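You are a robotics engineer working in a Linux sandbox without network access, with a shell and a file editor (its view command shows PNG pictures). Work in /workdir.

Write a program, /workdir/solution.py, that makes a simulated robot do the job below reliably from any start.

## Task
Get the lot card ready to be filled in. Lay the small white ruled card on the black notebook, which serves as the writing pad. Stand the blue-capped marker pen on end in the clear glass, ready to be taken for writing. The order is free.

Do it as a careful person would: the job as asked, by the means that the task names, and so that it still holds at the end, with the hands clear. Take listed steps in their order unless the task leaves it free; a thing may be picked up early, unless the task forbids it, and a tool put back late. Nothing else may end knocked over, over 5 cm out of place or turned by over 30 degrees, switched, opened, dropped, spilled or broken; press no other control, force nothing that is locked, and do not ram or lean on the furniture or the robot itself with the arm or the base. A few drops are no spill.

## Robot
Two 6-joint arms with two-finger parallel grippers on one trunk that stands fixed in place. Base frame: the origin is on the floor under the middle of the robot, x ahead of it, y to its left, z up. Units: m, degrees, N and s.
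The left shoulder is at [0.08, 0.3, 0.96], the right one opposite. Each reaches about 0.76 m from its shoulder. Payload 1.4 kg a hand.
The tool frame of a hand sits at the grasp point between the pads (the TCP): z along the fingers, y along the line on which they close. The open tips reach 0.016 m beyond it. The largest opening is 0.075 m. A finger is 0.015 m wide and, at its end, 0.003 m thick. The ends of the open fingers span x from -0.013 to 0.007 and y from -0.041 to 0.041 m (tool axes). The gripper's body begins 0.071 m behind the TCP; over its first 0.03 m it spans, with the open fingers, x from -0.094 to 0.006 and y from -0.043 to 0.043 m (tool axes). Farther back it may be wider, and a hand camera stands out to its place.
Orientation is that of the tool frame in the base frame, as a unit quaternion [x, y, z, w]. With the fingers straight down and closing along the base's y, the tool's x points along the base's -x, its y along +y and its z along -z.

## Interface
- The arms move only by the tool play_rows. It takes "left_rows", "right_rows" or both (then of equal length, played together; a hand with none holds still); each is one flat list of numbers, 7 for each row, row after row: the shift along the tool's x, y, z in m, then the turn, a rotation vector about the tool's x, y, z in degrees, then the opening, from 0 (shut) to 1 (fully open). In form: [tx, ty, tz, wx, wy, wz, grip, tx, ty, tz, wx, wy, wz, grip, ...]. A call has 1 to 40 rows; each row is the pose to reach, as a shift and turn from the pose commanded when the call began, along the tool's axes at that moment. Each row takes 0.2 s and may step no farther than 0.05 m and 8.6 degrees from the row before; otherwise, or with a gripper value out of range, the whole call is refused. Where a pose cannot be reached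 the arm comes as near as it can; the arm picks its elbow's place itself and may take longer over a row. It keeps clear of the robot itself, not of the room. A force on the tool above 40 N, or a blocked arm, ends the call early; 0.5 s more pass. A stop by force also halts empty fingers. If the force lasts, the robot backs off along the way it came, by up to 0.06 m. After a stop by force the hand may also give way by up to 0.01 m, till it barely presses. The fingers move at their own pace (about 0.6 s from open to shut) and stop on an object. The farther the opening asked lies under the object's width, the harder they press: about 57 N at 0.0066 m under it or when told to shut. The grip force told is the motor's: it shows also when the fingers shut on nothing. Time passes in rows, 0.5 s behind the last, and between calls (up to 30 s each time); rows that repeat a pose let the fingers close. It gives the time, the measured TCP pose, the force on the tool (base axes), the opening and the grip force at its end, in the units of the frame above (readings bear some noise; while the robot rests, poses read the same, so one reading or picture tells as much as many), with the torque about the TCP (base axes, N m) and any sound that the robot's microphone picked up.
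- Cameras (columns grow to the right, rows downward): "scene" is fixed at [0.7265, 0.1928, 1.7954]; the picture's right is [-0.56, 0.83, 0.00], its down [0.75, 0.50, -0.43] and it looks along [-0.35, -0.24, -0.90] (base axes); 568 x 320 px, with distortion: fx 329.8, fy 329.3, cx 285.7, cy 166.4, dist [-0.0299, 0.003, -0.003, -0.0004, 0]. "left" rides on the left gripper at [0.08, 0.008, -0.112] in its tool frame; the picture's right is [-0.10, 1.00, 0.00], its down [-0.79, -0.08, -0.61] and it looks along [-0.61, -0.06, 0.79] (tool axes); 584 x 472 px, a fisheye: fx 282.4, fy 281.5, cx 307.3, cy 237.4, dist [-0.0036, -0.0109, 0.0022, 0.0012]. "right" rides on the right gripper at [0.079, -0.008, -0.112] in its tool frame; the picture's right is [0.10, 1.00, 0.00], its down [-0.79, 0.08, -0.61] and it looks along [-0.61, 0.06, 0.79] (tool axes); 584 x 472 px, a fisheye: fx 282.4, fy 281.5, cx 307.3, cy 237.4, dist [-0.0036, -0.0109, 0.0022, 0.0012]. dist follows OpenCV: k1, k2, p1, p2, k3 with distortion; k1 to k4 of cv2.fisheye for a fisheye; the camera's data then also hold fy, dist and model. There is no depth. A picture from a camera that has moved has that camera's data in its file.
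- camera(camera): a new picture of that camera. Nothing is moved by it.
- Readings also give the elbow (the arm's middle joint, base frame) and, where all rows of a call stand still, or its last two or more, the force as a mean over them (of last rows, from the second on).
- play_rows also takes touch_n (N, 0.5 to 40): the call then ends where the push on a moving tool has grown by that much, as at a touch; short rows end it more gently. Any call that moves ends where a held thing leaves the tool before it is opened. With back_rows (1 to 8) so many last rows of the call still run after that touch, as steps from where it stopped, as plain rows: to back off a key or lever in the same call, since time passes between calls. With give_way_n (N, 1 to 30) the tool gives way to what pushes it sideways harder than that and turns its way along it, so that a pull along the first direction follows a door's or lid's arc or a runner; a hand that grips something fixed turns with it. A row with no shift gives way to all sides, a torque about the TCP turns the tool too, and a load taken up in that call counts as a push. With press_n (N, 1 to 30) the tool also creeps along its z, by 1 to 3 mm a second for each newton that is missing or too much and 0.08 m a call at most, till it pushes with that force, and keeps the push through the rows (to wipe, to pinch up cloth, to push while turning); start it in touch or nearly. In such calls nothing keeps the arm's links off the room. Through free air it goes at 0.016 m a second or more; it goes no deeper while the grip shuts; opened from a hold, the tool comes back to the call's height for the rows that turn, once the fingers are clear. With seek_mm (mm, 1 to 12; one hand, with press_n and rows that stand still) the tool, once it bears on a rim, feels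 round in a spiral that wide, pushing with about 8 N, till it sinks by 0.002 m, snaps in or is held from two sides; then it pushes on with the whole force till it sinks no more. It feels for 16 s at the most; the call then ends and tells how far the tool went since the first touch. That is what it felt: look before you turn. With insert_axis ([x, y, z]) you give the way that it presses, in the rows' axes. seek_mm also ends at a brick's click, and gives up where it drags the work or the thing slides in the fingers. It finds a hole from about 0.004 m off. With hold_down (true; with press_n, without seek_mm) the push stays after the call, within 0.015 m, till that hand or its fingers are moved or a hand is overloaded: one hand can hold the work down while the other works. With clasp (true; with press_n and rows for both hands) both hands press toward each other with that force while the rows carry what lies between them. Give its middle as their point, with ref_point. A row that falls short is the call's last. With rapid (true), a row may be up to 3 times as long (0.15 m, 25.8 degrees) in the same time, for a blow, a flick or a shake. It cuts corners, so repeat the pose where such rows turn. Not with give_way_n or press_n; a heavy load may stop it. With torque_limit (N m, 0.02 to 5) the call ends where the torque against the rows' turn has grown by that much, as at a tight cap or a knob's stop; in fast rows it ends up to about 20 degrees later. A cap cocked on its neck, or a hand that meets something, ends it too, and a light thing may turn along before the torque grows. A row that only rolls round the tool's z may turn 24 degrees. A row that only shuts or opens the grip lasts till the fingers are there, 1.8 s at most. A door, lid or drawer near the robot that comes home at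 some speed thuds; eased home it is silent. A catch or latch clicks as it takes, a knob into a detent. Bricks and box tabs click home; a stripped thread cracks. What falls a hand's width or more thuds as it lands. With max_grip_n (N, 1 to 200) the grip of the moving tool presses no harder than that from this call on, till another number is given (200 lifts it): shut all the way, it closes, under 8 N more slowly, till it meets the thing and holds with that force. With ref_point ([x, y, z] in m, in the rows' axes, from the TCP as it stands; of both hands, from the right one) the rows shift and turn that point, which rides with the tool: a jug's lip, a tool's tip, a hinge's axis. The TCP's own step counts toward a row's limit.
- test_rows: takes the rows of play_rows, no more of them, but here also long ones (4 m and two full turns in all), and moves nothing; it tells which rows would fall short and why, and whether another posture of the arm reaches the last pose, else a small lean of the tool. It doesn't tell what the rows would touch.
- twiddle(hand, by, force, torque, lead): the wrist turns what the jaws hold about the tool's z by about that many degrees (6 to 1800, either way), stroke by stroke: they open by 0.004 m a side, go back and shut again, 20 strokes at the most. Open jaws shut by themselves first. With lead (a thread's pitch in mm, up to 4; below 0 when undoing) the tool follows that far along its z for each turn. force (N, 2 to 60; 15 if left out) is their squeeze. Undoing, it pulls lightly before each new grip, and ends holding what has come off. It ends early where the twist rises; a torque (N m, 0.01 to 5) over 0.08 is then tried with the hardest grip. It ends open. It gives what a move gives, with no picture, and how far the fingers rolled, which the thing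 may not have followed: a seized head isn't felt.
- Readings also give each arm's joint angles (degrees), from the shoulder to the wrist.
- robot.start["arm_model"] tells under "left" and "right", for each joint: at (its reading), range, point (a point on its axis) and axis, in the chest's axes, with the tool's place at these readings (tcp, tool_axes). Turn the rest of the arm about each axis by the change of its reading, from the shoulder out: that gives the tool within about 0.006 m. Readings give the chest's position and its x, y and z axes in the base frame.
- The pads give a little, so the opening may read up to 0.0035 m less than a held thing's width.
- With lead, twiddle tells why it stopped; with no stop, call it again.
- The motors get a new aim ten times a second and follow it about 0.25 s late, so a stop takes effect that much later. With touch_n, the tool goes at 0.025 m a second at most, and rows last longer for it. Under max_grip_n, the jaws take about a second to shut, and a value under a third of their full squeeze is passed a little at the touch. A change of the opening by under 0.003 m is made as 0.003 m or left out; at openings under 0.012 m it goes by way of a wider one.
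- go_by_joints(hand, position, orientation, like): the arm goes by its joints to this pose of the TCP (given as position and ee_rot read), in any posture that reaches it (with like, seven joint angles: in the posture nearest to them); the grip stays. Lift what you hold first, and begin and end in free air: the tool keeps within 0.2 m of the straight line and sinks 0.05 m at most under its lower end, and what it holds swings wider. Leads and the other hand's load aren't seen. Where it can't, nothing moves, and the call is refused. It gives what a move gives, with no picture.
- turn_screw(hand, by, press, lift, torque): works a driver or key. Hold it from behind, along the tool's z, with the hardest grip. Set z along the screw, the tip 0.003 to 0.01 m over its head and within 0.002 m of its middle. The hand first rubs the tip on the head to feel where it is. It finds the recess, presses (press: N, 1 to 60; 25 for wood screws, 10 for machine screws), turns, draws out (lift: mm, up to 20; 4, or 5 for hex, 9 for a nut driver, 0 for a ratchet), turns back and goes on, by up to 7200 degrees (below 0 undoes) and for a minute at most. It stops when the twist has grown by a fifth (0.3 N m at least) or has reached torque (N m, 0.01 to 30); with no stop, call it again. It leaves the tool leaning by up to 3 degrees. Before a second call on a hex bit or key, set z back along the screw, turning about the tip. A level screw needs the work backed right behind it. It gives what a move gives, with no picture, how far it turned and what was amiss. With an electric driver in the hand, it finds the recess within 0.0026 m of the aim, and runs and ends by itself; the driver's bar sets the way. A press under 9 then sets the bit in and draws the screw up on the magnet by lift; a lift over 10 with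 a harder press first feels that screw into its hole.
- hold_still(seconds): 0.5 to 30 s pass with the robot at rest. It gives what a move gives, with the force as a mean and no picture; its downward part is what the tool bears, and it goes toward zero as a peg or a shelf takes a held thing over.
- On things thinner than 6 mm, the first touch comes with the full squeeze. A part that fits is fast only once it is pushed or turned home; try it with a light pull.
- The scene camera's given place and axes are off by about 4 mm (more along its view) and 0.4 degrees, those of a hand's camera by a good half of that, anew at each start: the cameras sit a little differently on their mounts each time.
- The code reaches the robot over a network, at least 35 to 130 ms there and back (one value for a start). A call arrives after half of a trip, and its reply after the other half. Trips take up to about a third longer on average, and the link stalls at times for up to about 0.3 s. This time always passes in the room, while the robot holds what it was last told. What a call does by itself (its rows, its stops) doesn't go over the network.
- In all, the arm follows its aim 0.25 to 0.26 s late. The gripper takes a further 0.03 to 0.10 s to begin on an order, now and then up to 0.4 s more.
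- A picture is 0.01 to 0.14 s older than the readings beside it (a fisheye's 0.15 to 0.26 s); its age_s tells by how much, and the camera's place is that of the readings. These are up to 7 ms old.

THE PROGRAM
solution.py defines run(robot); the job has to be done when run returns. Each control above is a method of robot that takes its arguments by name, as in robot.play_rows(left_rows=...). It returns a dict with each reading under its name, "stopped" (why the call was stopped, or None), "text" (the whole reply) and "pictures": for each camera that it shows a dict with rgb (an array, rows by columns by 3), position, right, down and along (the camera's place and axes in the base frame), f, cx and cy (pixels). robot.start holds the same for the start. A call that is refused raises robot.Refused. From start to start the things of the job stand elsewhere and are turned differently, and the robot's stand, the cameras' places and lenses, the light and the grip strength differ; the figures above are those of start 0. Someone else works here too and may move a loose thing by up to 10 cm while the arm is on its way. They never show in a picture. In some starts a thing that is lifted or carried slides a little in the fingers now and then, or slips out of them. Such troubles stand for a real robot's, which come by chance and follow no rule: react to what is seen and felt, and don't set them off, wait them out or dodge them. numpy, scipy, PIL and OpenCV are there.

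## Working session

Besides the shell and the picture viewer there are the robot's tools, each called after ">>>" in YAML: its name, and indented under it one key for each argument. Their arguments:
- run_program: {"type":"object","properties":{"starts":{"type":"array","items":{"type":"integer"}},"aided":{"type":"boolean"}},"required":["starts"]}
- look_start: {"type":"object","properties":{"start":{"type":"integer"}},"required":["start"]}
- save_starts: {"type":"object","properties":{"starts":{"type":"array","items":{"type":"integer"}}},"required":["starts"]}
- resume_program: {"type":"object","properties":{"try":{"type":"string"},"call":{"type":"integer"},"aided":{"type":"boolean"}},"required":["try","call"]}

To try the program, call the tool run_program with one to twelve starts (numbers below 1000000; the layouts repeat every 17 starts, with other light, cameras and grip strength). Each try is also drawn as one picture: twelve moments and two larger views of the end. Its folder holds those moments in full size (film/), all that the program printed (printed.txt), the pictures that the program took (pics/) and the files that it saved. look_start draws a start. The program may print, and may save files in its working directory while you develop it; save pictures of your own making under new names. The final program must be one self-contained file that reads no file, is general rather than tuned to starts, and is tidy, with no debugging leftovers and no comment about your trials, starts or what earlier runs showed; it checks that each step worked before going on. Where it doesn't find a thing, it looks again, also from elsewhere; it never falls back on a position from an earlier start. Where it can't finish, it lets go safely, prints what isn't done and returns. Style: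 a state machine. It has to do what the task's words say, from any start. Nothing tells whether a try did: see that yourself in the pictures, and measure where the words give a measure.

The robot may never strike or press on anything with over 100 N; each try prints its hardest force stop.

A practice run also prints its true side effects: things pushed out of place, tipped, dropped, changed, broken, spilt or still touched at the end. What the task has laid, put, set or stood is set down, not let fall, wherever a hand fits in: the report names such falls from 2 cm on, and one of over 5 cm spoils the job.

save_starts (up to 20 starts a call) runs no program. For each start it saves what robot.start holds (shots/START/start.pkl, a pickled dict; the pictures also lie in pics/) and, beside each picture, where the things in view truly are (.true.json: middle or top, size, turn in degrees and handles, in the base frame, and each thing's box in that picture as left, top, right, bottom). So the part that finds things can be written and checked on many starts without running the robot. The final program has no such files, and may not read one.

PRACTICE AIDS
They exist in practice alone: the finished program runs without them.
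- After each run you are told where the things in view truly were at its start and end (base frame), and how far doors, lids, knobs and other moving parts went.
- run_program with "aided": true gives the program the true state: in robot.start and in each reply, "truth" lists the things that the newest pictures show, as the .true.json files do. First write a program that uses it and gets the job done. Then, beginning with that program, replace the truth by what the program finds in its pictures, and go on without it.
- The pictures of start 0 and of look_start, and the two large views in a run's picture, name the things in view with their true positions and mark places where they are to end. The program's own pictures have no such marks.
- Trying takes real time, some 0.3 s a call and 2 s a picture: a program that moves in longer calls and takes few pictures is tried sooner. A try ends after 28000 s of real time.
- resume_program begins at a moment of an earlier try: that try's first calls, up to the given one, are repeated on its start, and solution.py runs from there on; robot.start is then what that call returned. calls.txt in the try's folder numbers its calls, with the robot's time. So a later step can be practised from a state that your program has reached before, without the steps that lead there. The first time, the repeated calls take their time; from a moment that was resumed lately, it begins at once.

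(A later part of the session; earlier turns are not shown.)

View /workdir/v/a.png

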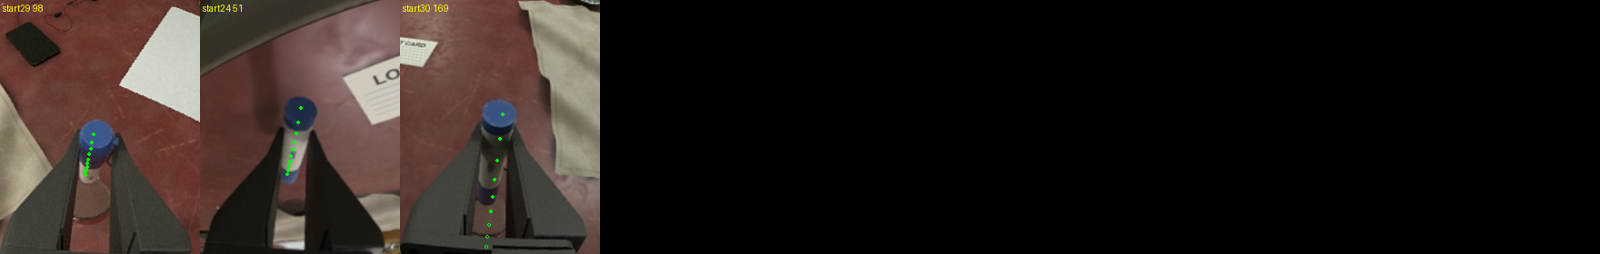

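```bash
cd /workdir; ls; wc -l src/*; cat b.sh; cat src/40_job.py
```

```text
__pycache__
b.sh
dev
old
pics
runs
shots
solution.py
src
start0
v
   61 src/00_head.py
  112 src/10_geometry.py
   88 src/20_world.py
  328 src/25_vision.py
   39 src/27_calib.py
  180 src/30_hand.py
  204 src/35_plan.py
  471 src/40_job.py
 1483 total
#!/bin/sh
cd /workdir; cat src/*.py "$@" > solution.py; python -m py_compile solution.py


# ---------------------------------------------------------------- the job

class State(Enum):
    SURVEY = auto()
    SEARCH = auto()
    CALIBRATE = auto()
    INSPECT_GLASS = auto()
    TAKE_MARKER = auto()
    STAND_MARKER = auto()
    SLIDE_CARD = auto()
    TAKE_CARD = auto()
    LAY_CARD = auto()
    CENTRE_CARD = auto()
    RECOVER = auto()
    FINISH = auto()


class Job:
    """Each state is the method of the same name and returns the next state."""

    VISITS = {State.SEARCH: 5, State.CALIBRATE: 6, State.INSPECT_GLASS: 12, State.TAKE_MARKER: 12,
              State.SLIDE_CARD: 16, State.TAKE_CARD: 20, State.CENTRE_CARD: 3, State.RECOVER: 40}
    CALIBRATION_VIEWS = [(25, 45, -70), (-20, 15, -30), (0, 40, 60), (0, 30, 0)]    # swing, tilt, roll in degrees
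    CLOSE_VIEWS = [(0, 20, 0), (25, 30, -40), (-25, 30, 40)]

    def __init__(self, robot):
        self.robot = robot
        self.left, self.right = Hand(robot, "left"), Hand(robot, "right")
        self.hand = self.right          # the one at work; the other is parked
        self.bench = Bench()
        self.visits = Counter()
        self.missing = []               # things that the last look at the bench did not show
        self.grasp = None               # how and where the held thing was taken
        self.way_out = None             # shift that frees the hand from where it works
        self.marker_done = self.marker_just_seen = self.card_done = False

    def run(self):
        state = State.SURVEY
        while state is not State.FINISH:
            if not self.may(state):
                state = State.FINISH if state is State.RECOVER else State.SURVEY
                continue
            self.visits[state] += 1
            try:
                state = getattr(self, state.name.lower())()
            except (StepFailed, self.robot.Refused) as trouble:
                print(f"{state.name}: {trouble}")
                self.hand.misses.append(self.hand.q)
                state = State.RECOVER
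        if not self.marker_done:
            print("Not done: the marker does not stand in the glass.")
        if not self.card_done:
            print("Not done: the card does not lie on the notebook.")

    def may(self, *states):
        return all(self.visits[state] < self.VISITS.get(state, np.inf) for state in states)

    # ---- looking

    def use(self, hand):
        """Park the other hand, or with None both."""
        for other in (self.hand, self.left, self.right):
            if other is not hand:
                other.park(self.bench)
        self.hand = hand or self.hand
        return hand

    def picture(self, hand=None):
        camera = hand.side if hand else "scene"
        return View(self.robot.camera(camera=camera)["pictures"][camera], hand)

    def look(self, target, wish, distance=0.24):
        self.hand.travel(self.hand.viewpoint(target, self.bench, wish, distance), self.bench)
        return self.picture(self.hand)

    def find(self, name, view, near, reach):
        """A thing in a view, on the bench or, for the card and the marker, on the notebook; or None."""
        finder = FINDERS[name]
        thing = finder.find(view, np.r_[near[:2], self.bench.top + finder.height], reach)
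        if name in ("card", "marker"):
            spot = thing.middle if thing else near
            if self.bench.on_book(spot):
                return finder.find(view, self.bench.raised(spot, finder.height), 0.03) or thing
        return thing

    def locate(self, name):
        """Look at a thing closely, from elsewhere if need be. Returns the view that shows it."""
        guess = getattr(self.bench, name).middle
        for wish in self.CLOSE_VIEWS:
            view = self.look(guess, wish)
            thing = self.find(name, view, guess, 0.13)
            if thing:
                if name == "glass" and level_distance(thing.middle, guess) < 0.02:
                    thing.middle[:2] = (thing.middle[:2] + guess[:2]) / 2
                setattr(self.bench, name, thing)
                return view
        setattr(self.bench, name, None)
        raise StepFailed(f"the {name} is not where it was seen")

    def see_edge(self, view):
        y = self.bench.card.middle[1]
        edge = find_edge(view, self.bench.top, self.bench.edge, 0.015, (y - 0.17, y + 0.17))
        if edge and abs(edge[1] - self.bench.edge[1]) < 0.05:
            self.bench.edge = edge

    def survey(self):
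        """Take stock with the scene camera and choose what to do next."""
        bench = self.bench
        self.use(None)
        view = self.picture()
        bench.edge = find_edge(view, bench.top, (0.45, 0.0), 0.17, (-0.45, 0.45)) or bench.edge
        middle = np.array([(bench.edge[0] or 0.45) + 0.15, 0.0, 0.0])
        for name in FINDERS:
            thing = self.find(name, view, middle, (0.2, 0.6))
            if thing or name in ("card", "marker"):
                setattr(bench, name, thing)
        if self.marker_done:
            bench.marker = None
            self.marker_done = self.marker_just_seen or standing_likeness([view], bench.glass) > 0.5
        self.marker_just_seen = False
        self.missing = [name for name in FINDERS if getattr(bench, name) is None
                        and not (name == "marker" and bench.marker_stands)]
        return State.SEARCH if self.missing and self.may(State.SEARCH) else self.next_task()

    def search(self):
        """Look over the bench with the hand cameras, from high up, for what the scene camera missed."""
        bench = self.bench
        high = Bench(bench.top + 0.06, bench.edge)
        for hand, y in sorted([(self.right, -0.3), (self.right, -0.08), (self.left, 0.15), (self.left, 0.38)],
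                              key=lambda stop: (stop[1] > 0) == ("glass" in self.missing or "marker" in self.missing)):
            target = np.array([(bench.edge[0] or 0.45) + 0.14, y, bench.top])
            self.use(hand).travel(hand.viewpoint(target, high, (0, 20, 0), 0.33), high, gap=0.09)
            view = self.picture(hand)
            for name in list(self.missing):
                thing = self.find(name, view, target, (0.2, 0.22))
                if thing:
                    setattr(bench, name, thing)
                    self.missing.remove(name)
            if not self.missing:
                break
        return self.next_task()

    def next_task(self):
        bench = self.bench
        card_on_book = bool(bench.card) and bench.on_book(bench.card.middle)
        self.card_done = card_on_book and bench.book.outside(bench.card.corners(CARD), BOOK).max() < 0.002
        if bench.card and not (self.left.calibrated and self.right.calibrated) and self.may(State.CALIBRATE):
            return State.CALIBRATE
        if not self.marker_done and bench.glass and self.may(State.INSPECT_GLASS, State.TAKE_MARKER):
            if bench.marker or bench.marker_stands or self.visits[State.INSPECT_GLASS] == 0:
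                return State.INSPECT_GLASS
        if card_on_book:
            return State.CENTRE_CARD if not self.card_done and self.may(State.CENTRE_CARD) else self.wind_up()
        if bench.card and bench.book and self.may(State.SLIDE_CARD, State.TAKE_CARD):
            return State.TAKE_CARD if plan_card_grasp(self.left, bench, bench.card).possible else State.SLIDE_CARD
        return self.wind_up()

    def wind_up(self):
        self.use(None)
        return State.FINISH

    def calibrate(self):
        """Learn one arm's errors from the card, and line the arm up with the scene camera."""
        bench = self.bench
        first = not (self.left.calibrated or self.right.calibrated)
        hand = self.use(self.right if self.left.calibrated else self.left)
        views, sightings = [], []
        for wish in self.CALIBRATION_VIEWS:
            view = self.look(bench.card.middle, wish)
            seen, share = CARD_OUTLINE.fit(view, CARD_OUTLINE.search(view, bench.card.middle, 0.06))
            skew = wrap(seen.heading - bench.card.heading, np.pi)
            if share > 0.25 and abs(skew) < 0.3:
                views.append(view)
                sightings.append(Thing(seen.middle, bench.card.heading + skew))
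        self.use(None)
        again = self.find("card", self.picture(), bench.card.middle, 0.13)
        if again and level_distance(again.middle, bench.card.middle) > 0.004:
            raise StepFailed("the card was moved while the hand looked at it")
        fit = fit_arm(hand, views, sightings, bench.card, 0.01 if first else 0.003) if len(views) >= 3 else None
        if fit is None:
            raise StepFailed("the views of the card do not agree")
        hand.offset, hand.mount_error, card = fit
        if first:
            bench.top += card.middle[2] - bench.card.middle[2]
            bench.card.middle[2] = card.middle[2]
        hand.kin.base = hand.kin.base + bench.card.middle - card.middle
        hand.calibrated = True
        return State.SURVEY

    # ---- the marker

    def inspect_glass(self):
        """Find the glass closely, and see from two sides whether the marker stands in it."""
        bench = self.bench
        self.use(self.right)
        views = [self.locate("glass")]
        if bench.marker_stands or standing_likeness(views, bench.glass) > 0.5:
            bench.marker_stands = True
            views.append(self.look(bench.glass.middle, (30, 45, -30)))
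            bench.marker_stands = standing_likeness(views, bench.glass) > 0.45
        self.marker_done = self.marker_just_seen = bench.marker_stands
        return State.TAKE_MARKER if bench.marker and not self.marker_done else State.SURVEY

    def take_marker(self):
        bench = self.bench
        hand = self.use(min((self.right, self.left), key=lambda hand: plan_marker_grasp(hand, bench).cost - (hand is self.right)))
        self.locate("marker")
        plan = plan_marker_grasp(hand, bench)
        if not plan.possible:
            raise StepFailed("the marker cannot be taken as it lies")
        over = hand.kin.joints(plan.p + OVER_MARKER * UP, plan.frame)
        hand.travel(over, bench, MARKER_OPENING)
        hand.settle(over)
        if not marker_stays(self.picture(hand), bench.marker):
            return State.TAKE_MARKER
        self.way_out = OVER_MARKER * UP
        hand.go(plan.p - MARKER_PRESS * UP, plan.frame, 0.015)
        open_drop = tip_drop(plan.frame, MARKER_OPENING) - tip_drop(plan.frame, 2 * MARKER_RADIUS)
        if hand.pose[0][2] > plan.p[2] + open_drop + 0.011:
            raise StepFailed("a finger came down on something")
        hand.grip(0.0)
        if not self.holds_marker():
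            raise StepFailed("the fingers missed the marker")
        hold = see_marker_hold(self.picture(hand).seen_from(*hand.pose), plan.hold)
        if not -0.018 < hold.length - plan.hold.length < 0.014:
            raise StepFailed("the fingers are not at the end of the marker")
        self.grasp, bench.marker = replace(plan, hold=replace(plan.hold, length=hold.length)), None
        hand.go(plan.p + OVER_MARKER * UP, plan.frame, 0.008)
        self.way_out = None
        self.see_marker(self.picture(hand))
        return State.STAND_MARKER

    def holds_marker(self):
        return self.hand.opening == 0 and abs(self.hand.width - 2 * MARKER_RADIUS) < 0.006

    def see_marker(self, view):
        """Check the held marker. Returns how far its foot has moved in the hand."""
        if not self.holds_marker():
            raise StepFailed("the marker has slipped out of the fingers")
        before = self.grasp.hold
        self.grasp.hold = see_marker_hold(view.seen_from(*self.hand.pose), before)
        self.hand.load = self.grasp.hold.spheres()
        return np.linalg.norm(self.grasp.hold.foot - before.foot)

    def glass_stays(self, views):
        """True if the views show the glass in its place, False if elsewhere, None if they do not show it."""
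        glass = self.bench.glass
        rings = [RIM.search(view, glass.middle, 0.13) for view in views]
        ring, strength = max(rings, key=lambda found: found[1])
        here = max(RIM.search(view, glass.middle, 0.015)[1] for view in views)
        if strength > max(0.22, 1.3 * here) and level_distance(ring.middle, glass.middle) > 0.02:
            self.bench.glass = ring
            return False
        return True if here > 0.18 else None

    def stand_marker(self):
        bench, hand = self.bench, self.hand
        looked_again = False
        for _ in range(6):
            plan = plan_standing(hand, bench, self.grasp.hold)
            if not plan.possible:
                raise StepFailed("the glass is out of reach with this hold")
            shaft = -plan.frame @ plan.hold.way
            over = hand.kin.joints(plan.p + OVER_GLASS * shaft, plan.frame)
            hand.travel(over, bench, step=0.025, gap=0.02)
            hand.settle(over, 0.003)
            view = self.picture(hand)
            slid = self.see_marker(view)
            stays = self.glass_stays([view, self.picture()])
            if stays is False or (stays is None and not looked_again):
                self.locate("glass")
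                looked_again = True
            elif slid < 0.008 and self.lower_marker(plan, shaft):
                break
        else:
            raise StepFailed("the marker could not be brought into the glass")
        hand.relax(0.001)
        hand.grip(0.04, 6)
        self.grasp, hand.load, bench.marker_stands = None, hand.load[:0], True
        hand.go(hand.pose[0] + 0.07 * shaft, plan.frame)
        self.way_out = None
        return State.INSPECT_GLASS

    def lower_marker(self, plan, shaft):
        """Lower the marker till its foot bears on the floor of the glass; else take it out again."""
        hand = self.hand
        self.way_out = OVER_GLASS * shaft
        for height in (GLASS_HEIGHT - GLASS_FLOOR - 0.015, 0.02, 0.002, -0.004, -0.01, -0.016):
            hand.go(plan.p + height * shaft, plan.frame, 0.015)
            reached = (hand.pose[0] - plan.p) @ shaft
            if reached > height + max(0.004, 0.12 * height):
                break
        if not self.holds_marker():
            raise StepFailed("the marker has slipped out of the fingers")
        if reached < 0.028 and self.glass_stays([self.picture(hand), self.picture()]) is not False:
            return True
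        hand.go(plan.p + OVER_GLASS * shaft, plan.frame)
        self.way_out = None
        self.locate("glass")
        return False

    # ---- the card

    def slide_card(self):
        """Draw the card towards the edge, till it overhangs."""
        stop, last = plan_route(self.left, self.bench)
        self.draw(lambda card: overhanging_place(self.bench, card, stop[1]) if last else stop)
        return State.TAKE_CARD if plan_card_grasp(self.left, self.bench, self.bench.card).possible else State.SLIDE_CARD

    def centre_card(self):
        self.draw(lambda card: self.bench.book.middle)
        return State.SURVEY

    def draw(self, goal_of):
        """Press a fingertip on the card and slide it to a goal, or as far as one stroke allows."""
        bench = self.bench
        shift = (goal_of(bench.card) - bench.card.middle) * [1, 1, 0]
        hand, plan = min(((hand, plan_stroke(hand, bench, shift)) for hand in (self.left, self.right)),
                         key=lambda option: option[1].cost + (option[0] is self.right))
        if not plan.possible:
            raise StepFailed("the card is out of reach")
        self.use(hand).travel(hand.kin.joints(plan.p + OVER_CARD * UP, plan.frame), bench, 0.0)
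        self.way_out = OVER_CARD * UP
        target = plan.p - CARD_PRESS * UP
        hand.go(target, plan.frame, 0.012)
        for pull in range(12):
            card, tip = self.see_pressed_card()
            rest = (goal_of(card) - card.middle) * [1, 1, 0]
            way, length = unit(rest), np.linalg.norm(rest)
            lag = max((target + plan.frame[:, 2] * TIP - tip) @ way, 0)
            room = stroke_room(bench, card, tip, way, 0.6 * plan.hold) - lag * (bench.depth(tip) < 0.04)
            if abs(rest[0]) < 0.003 and length < 0.012 or room < min(length, 0.008) or pull == 11:
                break
            target[2] = hand.pose[0][2] - CARD_PRESS
            ahead = target + way * min(length, room, 0.06)
            if not np.isfinite(pose_cost(hand, bench, ahead[None] + CARD_PRESS * UP, plan.frame[None], 0.006)[0]):
                break
            hand.move(hand.straight(ahead, plan.frame, 0.012, (target, plan.frame)))
            target = ahead
        hand.relax(CARD_PRESS / 3)
        hand.go(hand.pose[0] + OVER_CARD * UP, hand.pose[1], 0.015)
        self.way_out = None

    def see_pressed_card(self):
        """Find the card and the edge from the pressing hand, and check that the fingertip is on the card."""
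        bench = self.bench
        p, frame = self.hand.pose
        tip = p + frame[:, 2] * TIP
        level = bench.raised(tip, CARD_THICKNESS)
        view = self.picture(self.hand)
        view.position = view.position + (level[2] - p[2] + tip_drop(frame, 0.004)) * UP
        guess = CARD_OUTLINE.search(view, level, 0.07, bench.card.heading + degrees(-30, 30, 5))
        card, share = CARD_OUTLINE.fit(view, guess)
        if share < 0.28 or card.outside(tip, CARD) > -0.003:
            raise StepFailed("the fingertip is not on the card")
        bench.card = card
        self.see_edge(view)
        return card, tip

    def take_card(self):
        bench, hand = self.bench, self.use(self.left)
        self.see_edge(self.locate("card"))
        plan = plan_card_grasp(hand, bench, bench.card)
        if not plan.possible:
            return State.SLIDE_CARD
        way = unit(plan.frame[:, 2] * [1, 1, 0])
        before = hand.kin.joints(plan.p - BEFORE_CARD * way, plan.frame)
        hand.travel(before, bench, CARD_OPENING)
        hand.settle(before)
        self.way_out = -BEFORE_CARD * way
        hand.go(plan.p, plan.frame, 0.012)
        hand.settle(hand.kin.joints(plan.p, plan.frame))
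        if np.linalg.norm(hand.pose[0] - plan.p) > 0.007:
            raise StepFailed("the fingers did not get round the card")
        places, openings = closing_path(plan, bench.card)
        hand.move(hand.kin.joints(places, plan.frame), openings)
        hand.grip(0.0, 2)
        self.grasp, self.way_out = plan, 0.04 * UP
        hand.go(places[-1] + 0.05 * (UP + way), pinch(heading_of(way), 0.35), 0.012)
        self.way_out = None
        self.see_held_card(self.picture())
        return State.LAY_CARD

    def see_held_card(self, view):
        """Check the held card in the scene. Returns how far it has moved in the hand."""
        hand, before = self.hand, self.grasp.hold
        p, frame = hand.pose
        seen = CARD_OUTLINE.find(view.seen_from(p, frame @ PLATE), before.middle, 0.03)
        if seen and seen.outside(TIP * along(0.0), CARD) < 0.004:
            self.grasp.hold = seen
        elif self.find("card", view, p, 0.25):
            self.grasp = None
            raise StepFailed("the card is not in the fingers")
        hand.load = np.c_[self.grasp.hold.corners(CARD) @ PLATE.T, np.full(4, 0.002)]
        return max(level_distance(self.grasp.hold.middle, before.middle),
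                   CARD[1] / 2 * abs(wrap(self.grasp.hold.heading - before.heading, np.pi)))

    def book_stays(self, view):
        before = self.bench.book
        self.bench.book = self.find("book", view, before.middle, 0.13) or before
        return level_distance(self.bench.book.middle, before.middle) < 0.008

    def lay_card(self):
        for _ in range(5):
            path = self.bring_card(self.bench.book, 0.02)
            view = self.picture()
            if self.book_stays(view) & (self.see_held_card(view) < 0.008):
                self.hand.go(path[0][0], path[1][0], 0.008)
                if self.book_stays(self.picture()):
                    self.release_card(path)
                    return State.SURVEY
                self.hand.go(path[0][0] + 0.03 * UP, path[1][0])
        raise StepFailed("the card could not be brought onto the notebook")

    def bring_card(self, place, height):
        """Carry the card to just over the start of its laying path, which is returned."""
        path = plan_laying(self.hand, self.bench, self.grasp.hold, place)
        if path is None:
            raise StepFailed("the place for the card is out of reach")
        over = self.hand.kin.joints(path[0][0] + height * UP, path[1][0])
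        self.hand.travel(over, self.bench, gap=0.015)
        self.hand.settle(over)
        return path

    def release_card(self, path):
        hand, (p, frame, opening) = self.hand, path
        self.grasp, hand.load = None, hand.load[:0]
        self.way_out = 0.04 * (UP - unit(frame[-1, :, 2] * [1, 1, 0]))
        hand.move(np.repeat(hand.kin.joints(p, frame), 2, 0), np.repeat(opening, 2))
        hand.go(p[-1] + self.way_out * [0.3, 0.3, 1], frame[-1])
        self.way_out = None

    # ---- trouble

    def recover(self):
        """Free the hand and put down whatever it still holds."""
        hand, grasp, way_out = self.hand, self.grasp, self.way_out
        self.way_out = None
        if way_out is not None:
            hand.relax()
            if grasp is None and hand.width > 0.004:
                hand.grip(max(hand.opening, 0.04))
            hand.go(hand.pose[0] + way_out, hand.pose[1])
        if grasp and self.visits[State.RECOVER] % 4:
            if isinstance(grasp.hold, MarkerHold) and self.holds_marker():
                self.put_marker_back()
            elif isinstance(grasp.hold, Thing):
                self.put_card_back()
        self.grasp, hand.load = None, hand.load[:0]
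        return State.SURVEY

    def put_marker_back(self):
        hand, grasp = self.hand, self.grasp
        hand.travel(hand.kin.joints(grasp.p + OVER_MARKER * UP, grasp.frame), self.bench, gap=0.02)
        hand.go(grasp.p, grasp.frame, 0.012)
        hand.grip(0.035, 6)
        self.grasp = None
        hand.go(grasp.p + OVER_MARKER * UP, grasp.frame)

    def put_card_back(self):
        self.see_held_card(self.picture())
        place = self.bench.raised(self.bench.card.middle + 0.07 * along(0.0), 0.0)
        path = self.bring_card(Thing(place, self.bench.card.heading), 0.02)
        self.hand.go(path[0][0], path[1][0], 0.008)
        self.release_card(path)


def run(robot):
    Job(robot).run()
```

```bash
cd /workdir; cat src/00_head.py src/10_geometry.py src/20_world.py src/27_calib.py src/30_hand.py
```

```text
"""Stand the marker in the glass and lay the lot card on the notebook.

The job is a state machine (class Job). Lengths are in metres, angles in radians,
places in the base frame.
"""
from collections import Counter
from copy import copy
from dataclasses import dataclass, replace
from enum import Enum, auto

import cv2
import numpy as np
from scipy.ndimage import gaussian_filter1d
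from scipy.optimize import least_squares
from scipy.spatial.transform import Rotation

# Sizes of the things.
CARD = np.array([0.127, 0.076])
CARD_THICKNESS = 0.0015
BOOK = np.array([0.210, 0.152])
BOOK_THICKNESS = 0.013
MARKER_LENGTH = 0.135
MARKER_RADIUS = 0.0088
BARREL_RADIUS = 0.0083
CAP_LENGTH = 0.047
BUTT_LENGTH = 0.007
GLASS_RADIUS = 0.038
GLASS_HEIGHT = 0.092
GLASS_FLOOR = 0.012
BENCH_HEIGHT_GUESS = 0.78               # only for the first look; the height is then measured

# The shelf that carries the arms.
TRUNK_FRONT = 0.173
TRUNK_TOP = 0.862

# The gripper, in its tool frame.
MAX_OPENING = 0.075
TIP = 0.016
CAMERA_PLACE = np.array([0.08, 0.0, -0.112])
CLEAR_VIEW = np.array([-0.24, 0.0, 0.97])   # a line of sight that the fingers do not hide

# The handling.
MARKER_HOLD = 0.02                      # from the held end of the marker to the fingers
MARKER_OPENING = 0.05
MARKER_PRESS = 0.006                    # how far under the bench the soft arm is aimed as it takes the marker
OVER_MARKER = 0.06
OVER_GLASS = 0.105
CARD_OPENING = 0.055
OVER_CARD = 0.03
CARD_PRESS = 0.013                      # how far under the card the soft arm is aimed while it slides it
TIP_MARGIN = 0.012                      # from the pressing fingertip to the edges of card and bench
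BEFORE_CARD = 0.038
UNDER_CARD = 0.012                      # from the card's near edge down to the open lower finger
EDGE_GAP = 0.008                        # from the end of the red top to the lower fingertip
CARD_REST = 0.011                       # least way from there to the middle of the overhanging card
LAY_DIP = np.radians(25)                # slope of the card as its far edge touches down
LEAVE_DIP = np.radians(40)              # slope of the lower finger as it slips out from under the card


class StepFailed(Exception):
    """A step did not work; the job looks at the bench again and goes on from what it sees."""
# ---------------------------------------------------------------- geometry

UP = np.array([0.0, 0.0, 1.0])
DOWN = np.diag([-1.0, 1.0, -1.0])       # tool frame with the fingers straight down


def rot(axis, angle):
    """Rotation matrices about the base axis 0, 1 or 2; the angle may be an array."""
    angle = np.asarray(angle, float)
    i, j = (axis + 1) % 3, (axis + 2) % 3
    m = np.zeros(angle.shape + (3, 3))
    m[..., axis, axis] = 1
    m[..., i, i] = m[..., j, j] = np.cos(angle)
    m[..., j, i] = np.sin(angle)
    m[..., i, j] = -np.sin(angle)
    return m


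def turn(m, v):
    return np.einsum("...ij,...j->...i", m, v)


def unit(v):
    return v / np.linalg.norm(v, axis=-1, keepdims=True)


def along(angle):
    """Level unit vectors with the given heading."""
    return np.stack([np.cos(angle), np.sin(angle), np.zeros_like(angle)], -1)


def heading_of(v):
    return np.arctan2(v[..., 1], v[..., 0])


def wrap(angle, period=2 * np.pi):
    return (angle + period / 2) % period - period / 2


def aim(heading, tilt, roll=0.0):
    """Tool frame that leans from straight down towards a heading, rolled about its fingers."""
    return rot(2, heading) @ rot(1, -np.asarray(tilt)) @ DOWN @ rot(2, roll)


def grid(*axes):
    """All combinations of the given values, as one flat array for each axis."""
    return [a.ravel() for a in np.meshgrid(*axes, indexing="ij")]


def degrees(start, stop, step):
    return np.radians(np.arange(start, stop + step / 2, step))


class Kinematics:
    """Closed-form kinematics of one arm: a turn, three pitches, a yaw and a roll."""

    JOINTS = [0, 1, 3, 4, 5, 6]

    def __init__(self, start, side):
        model = start["arm_model"][side]
        at, self.range = (np.radians(model[k])[self.JOINTS] for k in ("at", "range"))
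        point, axis = (np.array(model[k])[self.JOINTS] for k in ("point", "axis"))
        self.base = point[0] + start["chest position"]
        self.sign = np.sign([axis[0, 2], axis[4, 0], axis[5, 2]])
        back = rot(2, -self.sign[0] * at[0])
        local = (point - point[0]) @ back.T
        self.shoulder = local[1]
        self.upper = rot(1, -at[1]) @ (local[2] - local[1])
        self.fore = rot(1, -at[1] - at[2]) @ (local[3] - local[2])
        link = rot(1, at[1:4].sum()) @ UP
        self.link = (local[4] - local[3]) @ link
        wrist = point[0] + back.T @ (local[3] + self.link * link)
        self.reach = np.array(model["tool_axes"]) @ (model["tcp"] - wrist)

    def chain(self, q):
        """Places of elbow, pitch joint, wrist and TCP, and the tool frame."""
        swing = rot(2, self.sign[0] * q[..., 0])
        pitch = np.cumsum(q[..., 1:4], -1)
        elbow = self.base + turn(swing, self.shoulder + rot(1, pitch[..., 0]) @ self.upper)
        knuckle = elbow + turn(swing, rot(1, pitch[..., 1]) @ self.fore)
        wrist = knuckle + turn(swing, rot(1, pitch[..., 2]) @ UP) * self.link
        frame = (swing @ rot(1, pitch[..., 2] - np.pi) @ rot(0, self.sign[1] * (q[..., 4] - np.pi / 2))
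                 @ rot(2, self.sign[2] * q[..., 5]) @ DOWN)
        return elbow, knuckle, wrist, wrist + frame @ self.reach, frame

    def pose(self, q):
        return self.chain(q)[3:]

    def joints(self, p, frame):
        """Joint angles with the elbow up; NaN where the arm is too short."""
        wrist = p - frame @ self.reach - self.base
        back = rot(2, -heading_of(wrist))
        local = back @ frame
        pitch = np.arctan2(local[..., 0, 2], local[..., 2, 2]) % (2 * np.pi)
        yaw = np.arcsin(np.clip(local[..., 1, 2], -1, 1))
        rest = rot(0, -yaw) @ rot(1, np.pi - pitch) @ local @ DOWN
        span = turn(back, wrist) - self.shoulder - self.link * (rot(1, pitch) @ UP)
        a, b = np.linalg.norm(self.upper), np.linalg.norm(self.fore)
        cosine = (span[..., 0] ** 2 + span[..., 2] ** 2 - a * a - b * b) / (2 * a * b)
        bend = np.arccos(np.where(np.abs(cosine) < 1, cosine, np.nan))
        lean_upper, lean_fore = (np.arctan2(v[0], v[2]) for v in (self.upper, self.fore))
        q2 = (np.arctan2(span[..., 0], span[..., 2]) - lean_upper
              - np.arctan2(b * np.sin(bend), a + b * np.cos(bend)))
        q3 = bend + lean_upper - lean_fore
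        return np.stack(np.broadcast_arrays(
            self.sign[0] * heading_of(wrist), q2, q3, pitch - q2 - q3, np.pi / 2 + self.sign[1] * yaw,
            self.sign[2] * np.arctan2(rest[..., 1, 0], rest[..., 0, 0])), -1)

    def margin(self, q):
        """Degrees left to the nearest joint limit; far below zero out of reach."""
        left = np.minimum(q - self.range[:, 0], self.range[:, 1] - q).min(-1)
        return np.nan_to_num(np.degrees(left), nan=-180.0)


# ---------------------------------------------------------------- the bench

@dataclass
class Thing:
    """Middle and heading of a thing; a marker's heading points to its cap."""
    middle: np.ndarray
    heading: float = 0.0

    def corners(self, size):
        signs = np.array([[1, 1], [-1, 1], [-1, -1], [1, -1]])
        return self.middle + np.c_[signs * size / 2, np.zeros(4)] @ rot(2, self.heading).T

    def outside(self, points, size):
        """Level distance of points from the thing's rectangle, below zero inside it."""
        gap = np.abs(((points - self.middle) @ rot(2, self.heading))[..., :2]) - size / 2
        return np.linalg.norm(np.maximum(gap, 0), axis=-1) + np.minimum(gap.max(-1), 0)


@dataclass
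class MarkerHold:
    """The held marker in the tool frame: from the pivot between the pads it runs one way to its foot."""
    pivot: np.ndarray
    way: np.ndarray
    length: float
    by_cap: bool

    @property
    def foot(self):
        return self.pivot + self.length * self.way

    def spheres(self):
        marks = np.linspace(0.006, MARKER_LENGTH - 0.006, 7)
        return np.c_[self.foot - np.outer(marks, self.way), np.full(7, MARKER_RADIUS)]


def level_distance(a, b):
    return np.linalg.norm((a - b)[..., :2], axis=-1)


def box_distance(level, height):
    """Distance from a solid, given how far a point lies beside it and above it."""
    return np.hypot(np.maximum(level, 0), np.maximum(height, 0)) + np.minimum(np.maximum(level, height), 0)


@dataclass
class Bench:
    """What is known of the bench and of the things on it."""
    top: float = BENCH_HEIGHT_GUESS
    edge: tuple = (0.0, 0.0)            # the front edge: x = edge[0] + edge[1] * y
    card: Thing = None
    book: Thing = None
    marker: Thing = None                # while it lies on the bench
    glass: Thing = None                 # the middle of its rim
    marker_stands: bool = False

    def depth(self, points):
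        """How far points lie behind the front edge."""
        return points[..., 0] - self.edge[0] - self.edge[1] * points[..., 1]

    def on_book(self, point):
        return self.book is not None and self.book.outside(point, BOOK) < 0

    def raised(self, point, height):
        """The place at a height over the bench or, where the notebook lies, over the notebook."""
        return np.r_[point[:2], self.top + height + BOOK_THICKNESS * self.on_book(point)]

    def distance(self, points):
        """Distance of points from the bench, the things on it and the robot's own trunk."""
        trunk = box_distance(points[..., 0] - TRUNK_FRONT, points[..., 2] - TRUNK_TOP)
        top = box_distance(-self.depth(points), points[..., 2] - self.top)
        return np.minimum(np.minimum(trunk, top), self.distance_from_things(points))

    def distance_from_things(self, points):
        height = points[..., 2] - self.top
        gaps = [np.full(height.shape, np.inf)]
        if self.book is not None:
            gaps.append(box_distance(self.book.outside(points, BOOK), height - BOOK_THICKNESS))
        if self.marker is not None:
            size = np.array([MARKER_LENGTH, 2 * MARKER_RADIUS])
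            gaps.append(box_distance(self.marker.outside(points, size), height - 2 * MARKER_RADIUS))
        if self.glass is not None:
            aside = level_distance(points, self.glass.middle) - GLASS_RADIUS
            gaps.append(box_distance(aside, height - GLASS_HEIGHT))
            if self.marker_stands:
                gaps.append(box_distance(aside - 0.02, height - GLASS_FLOOR - MARKER_LENGTH))
        return np.min(gaps, 0)


def fit_arm(hand, views, sightings, card, height_doubt):
    """Fit the errors of an arm's joint readings and camera mount to several views of the card.

    The readings err by degrees, the fingertips only by millimetres, and each view has some backlash
    of its own. Returns both kinds of error and where the arm finds the card; None if the views disagree."""
    doubt = np.r_[np.full(6, np.radians(3)), np.full(3, 0.002), np.full(3, np.radians(0.25)),
                  0.007, 0.007, height_doubt, np.radians(0.7), 0.0005, np.full(6 * len(views), np.radians(0.2))]

    def unpack(scaled):
        x = scaled * doubt
        places = [view.placed(x[:6] + backlash, x[6:12]) for view, backlash in zip(views, x[17:].reshape(-1, 6))]
        return Thing(card.middle + x[12:15], card.heading + x[15]), places, x[16]

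    def residuals(scaled, rays):
        guess, places, blur = unpack(scaled)
        tips = hand.kin.pose(hand.home + np.outer([0, 1], scaled[:6] * doubt[:6]))[0]
        parts = [scaled, (tips[1] - tips[0]) / [0.003, 0.004, 0.002]]
        for (position, frame), (ray, sink, found) in zip(places, rays):
            way = ray @ frame.T
            edge = position + way * (guess.middle[2] - sink - position[2]) / way[:, 2:]
            parts.append(np.arcsinh((CARD_OUTLINE.misfit(edge, guess)[found] - blur) / 0.0005))
        return np.concatenate(parts)

    scaled = np.zeros(len(doubt))
    for reach in (0.016, 0.008, 0.003):
        rays = []
        for view, seen in zip(views, sightings):
            edge, found = CARD_OUTLINE.trace(view, seen, reach)
            rays.append((unit((edge - view.position) @ view.frame), seen.middle[2] - edge[:, 2:], found))
        scaled = least_squares(residuals, scaled, max_nfev=20, args=(rays,)).x
        guess, places, _ = unpack(scaled)
        sightings = [guess] * len(views)
        for view, place in zip(views, places):
            view.position, view.frame = place
    if min(found.mean() for _, _, found in rays) < 0.6 or np.abs(scaled[17:]).max() > 4:
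        return None
    return scaled[:6] * doubt[:6], scaled[6:12] * doubt[6:12], guess


# ---------------------------------------------------------------- moving a hand

class Hand:
    """One arm. Joint angles and poses are true ones: the readings plus the calibrated offsets."""

    FRICTION = np.radians([0.22, 0.6, 0.45, 0.3, 0.3, 0.25])    # by which each joint trails its aim
    PARKED = np.radians([-55, 12, 98, 52, 90, 0])
    BODY = np.array([[x, y, z, 0.004] for x in (-0.09, -0.044, 0.002) for y in (-0.041, 0, 0.041)
                     for z in (-0.075, -0.097)]
                    + [[-0.044, 0, -0.13, 0.035], [*CAMERA_PLACE, 0.022], [0.03, 0, -0.12, 0.015]])
    FINGER = np.array([[0, 0, 0.009, 0.007], [-0.008, 0, -0.008, 0.011], [-0.008, 0.006, -0.035, 0.012],
                       [-0.026, 0, -0.03, 0.012], [-0.012, 0.011, -0.058, 0.014], [-0.048, 0.004, -0.055, 0.014]])

    def __init__(self, robot, side):
        self.robot, self.side = robot, side
        self.outward = 1 if side == "left" else -1
        self.kin = Kinematics(robot.start, side)
        self.nominal = Kinematics(robot.start, side)
        self.offset, self.mount_error = np.zeros(6), np.zeros(6)
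        self.calibrated = False
        self.load = np.zeros((0, 4))    # spheres that stand for what is held, in the tool frame
        self.misses = []                # postures in which a step has failed
        self.take_readings(robot.start)
        self.home, self.command = self.reading.copy(), self.reading.copy()
        self.opening = min(self.width, MAX_OPENING)

    def take_readings(self, reply):
        self.reading = np.radians(reply[f"{self.side}_joint angles"])[Kinematics.JOINTS]
        self.width = reply[f"{self.side}_grip_width"]

    @property
    def q(self):
        return self.reading + self.offset

    @property
    def pose(self):
        return self.kin.pose(self.q)

    def radial(self, p):
        return heading_of(p - self.kin.base)

    def clearance(self, q, bench, opening=None):
        """Least gap between the hand and the bench; with an opening, fingers and load count too."""
        _, knuckle, wrist, p, frame = self.kin.chain(q)
        spheres = self.BODY
        if opening is not None:
            finger = self.FINGER + [0, opening / 2, 0, 0]
            spheres = np.vstack([spheres, finger, finger * [1, -1, 1, 1], self.load])
        points = p[..., None, :] + spheres[:, :3] @ np.swapaxes(frame, -1, -2)
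        gap = (bench.distance(points) - spheres[:, 3]).min(-1)
        return np.nan_to_num(np.minimum(gap, bench.distance(np.stack([knuckle, wrist])).min(0) - 0.045), nan=-1.0)

    def strain(self, q):
        """Cost of postures near a joint limit, with the arm nearly straight, or like ones that have failed."""
        margin = np.minimum(self.kin.margin(q), np.degrees(np.nan_to_num(q[..., 2])) - 22)
        tried = sum(0.3 * np.exp(-((q - miss) ** 2).sum(-1) / 0.3 ** 2) for miss in self.misses)
        return np.where(margin > 4, (np.maximum(22 - margin, 0) / 12) ** 2 + tried, np.inf)

    def play(self, path, opening=None, lead=True, **options):
        """Run through joint postures, one row each, and come to rest. Returns why the call was stopped, or None."""
        path = np.asarray(path) - self.offset
        if lead:
            path = path + self.leads(path)
        openings = np.broadcast_to(self.opening if opening is None else opening, len(path))
        path, openings = (np.concatenate([x, x[-1:], x[-1:]]) for x in self.split_long_steps(path, openings))
        for first in range(0, len(path), 40):
            part, grips = path[first:first + 40], openings[first:first + 40]
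            (p0, frame0), (p, frame) = self.kin.pose(self.command), self.kin.pose(part)
            turns = Rotation.from_matrix(frame0.T @ frame).as_rotvec(degrees=True)
            rows = np.c_[(p - p0) @ frame0, turns, np.clip(grips / MAX_OPENING, 0, 1)]
            reply = self.robot.play_rows(**{f"{self.side}_rows": rows.ravel().tolist()}, **options)
            self.take_readings(reply)
            self.command, self.opening = part[-1], float(grips[-1])
            if reply["stopped"] or "short" in reply["text"]:
                self.command = self.reading.copy()
                return reply["stopped"] or "the arm fell short"
        return None

    def leads(self, path):
        """How far the aim must lie ahead of each posture to make up for the joints' friction."""
        steps = np.diff(np.vstack([self.reading, path]), axis=0)
        lead = np.clip(self.command - self.reading, -self.FRICTION, self.FRICTION)
        leads = []
        for step in steps:
            lead = np.clip(lead + 4 * step, -self.FRICTION, self.FRICTION)
            leads.append(lead)
        return np.array(leads)

    def split_long_steps(self, path, openings):
        starts = np.vstack([self.command, path[:-1]])
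        (p0, frame0), (p, frame) = self.kin.pose(starts), self.kin.pose(path)
        turns = Rotation.from_matrix(np.swapaxes(frame0, 1, 2) @ frame).magnitude()
        counts = np.maximum(np.linalg.norm(p - p0, axis=1) / 0.046, turns / np.radians(8)).astype(int) + 1
        parts = [np.linspace(a, b, n + 1)[1:] for a, b, n in zip(starts, path, counts)]
        return np.vstack(parts), np.repeat(openings, counts)

    def move(self, path, opening=None, **options):
        stopped = self.play(path, opening, **options)
        if stopped:
            raise StepFailed(f"{self.side} hand: {stopped}")

    def paced(self, path, step):
        """Resample a fine path into rows of at most this length that begin and end gently."""
        p, frame = self.kin.pose(path)
        turns = Rotation.from_matrix(np.swapaxes(frame[:-1], 1, 2) @ frame[1:]).magnitude()
        lengths = np.maximum(np.linalg.norm(np.diff(p, axis=0), axis=1) / step, turns / np.radians(7))
        way = np.r_[0, np.cumsum(lengths + 1e-9)]
        count = int(way[-1]) + 2
        pace = np.minimum(np.minimum(np.arange(1, count + 1), np.arange(count, 0, -1)), 2)
        marks = np.cumsum(pace) / pace.sum() * way[-1]
        return np.stack([np.interp(marks, way, joint) for joint in path.T], 1)

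    def straight(self, p, frame=None, step=0.02, start=None):
        """Rows that take the TCP on a straight line to a pose."""
        p0, frame0 = self.pose if start is None else start
        t = np.linspace(0, 1, 25)[:, None]
        swing = Rotation.from_matrix((frame0 if frame is None else frame) @ frame0.T).as_rotvec()
        path = self.kin.joints(p0 + t * (p - p0), Rotation.from_rotvec(t * swing).as_matrix() @ frame0)
        if (self.kin.margin(path - self.offset)[1:] < 1).any():
            raise StepFailed(f"{self.side} hand: a straight move leaves the arm's reach")
        return self.paced(path, step)

    def travel(self, goal, bench, opening=None, step=0.04, gap=0.035):
        """Go to a posture by the joints, arching over whatever is in the way."""
        t = np.linspace(0, 1, 61)[:, None]
        wide = max(self.opening, opening or 0)
        ends = self.clearance(np.array([self.q, goal]), bench, wide)
        needed = np.minimum(gap, np.minimum(ends[0] + 0.1 * t[:, 0], ends[1] + 0.1 * (1 - t[:, 0])) - 0.004)
        for lift in np.radians([0, 4, 8, 12, 17, 23, 30, 40]):
            ramp = min(0.25, lift)
            across = np.clip((t - ramp / 2) / (1 - ramp), 0, 1)
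            path = self.q + across * (goal - self.q)
            path[:, 1:2] -= lift * np.sin(np.pi / 2 * np.minimum(np.minimum(t, 1 - t) / 0.25, 1))
            if (self.clearance(path, bench, wide) >= needed).all():
                return self.move(self.paced(path, step), opening)
        raise StepFailed(f"{self.side} hand: no clear way")

    def settle(self, goal, tolerance=0.002, tries=4):
        """Nudge each joint through its friction until the TCP is where the posture puts it."""
        for _ in range(tries):
            if np.linalg.norm(self.pose[0] - self.kin.pose(goal)[0]) < tolerance:
                return
            error, lag = goal - self.q, self.command - self.reading
            way = np.sign(error)
            lag = np.where(np.abs(error) > np.radians(0.07), way * np.clip(way * lag, 0.7 * self.FRICTION, 2.5 * self.FRICTION), lag)
            self.move([goal + lag], lead=False)

    def go(self, p, frame, step=0.02, opening=None):
        self.move(self.straight(p, frame, step), opening)

    def relax(self, press=0.0):
        """Take the tension out of the soft joints, so that the hand does not spring on when it comes free."""
        p, frame = self.pose
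        self.move([self.kin.joints(p - press * UP, frame)], lead=False)

    def grip(self, opening, rows=4):
        """Open or shut the fingers gently, with the arm still."""
        self.move([self.command + self.offset] * rows, np.linspace(self.opening, opening, rows + 1)[1:], lead=False)

    def park(self, bench):
        goal = self.PARKED + self.offset
        if np.abs(goal - self.q).max() > np.radians(3):
            self.travel(goal, bench)

    def viewpoint(self, target, bench, wish, distance):
        """The posture nearest to a wished swing, tilt and roll from which the camera has a point in clear view."""
        swing, tilt, roll = np.radians(wish) * [self.outward, 1, self.outward]
        d_swing, d_tilt, d_roll, d_far = grid(degrees(-30, 30, 10), degrees(-20, 30, 10), degrees(-30, 30, 15),
                                              [0, 0.03, 0.06, 0.1, 0.15])
        frame = aim(self.radial(target) + swing + d_swing, tilt + d_tilt, roll + d_roll)
        p = target - (frame @ CLEAR_VIEW) * (distance + d_far)[:, None] - frame @ CAMERA_PLACE
        q = self.kin.joints(p, frame)
        cost = self.strain(q) + 6 * (d_swing ** 2 + d_tilt ** 2 + d_roll ** 2) + 15 * d_far
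        cost[self.clearance(q, bench, MAX_OPENING) < 0.035] = np.inf
        cost[self.clearance(q, Bench(bench.top, bench.edge), MAX_OPENING) < GLASS_HEIGHT + 0.01] = np.inf
        if not np.isfinite(cost.min()):
            raise StepFailed(f"{self.side} hand: no place to look from")
        return q[cost.argmin()]
```

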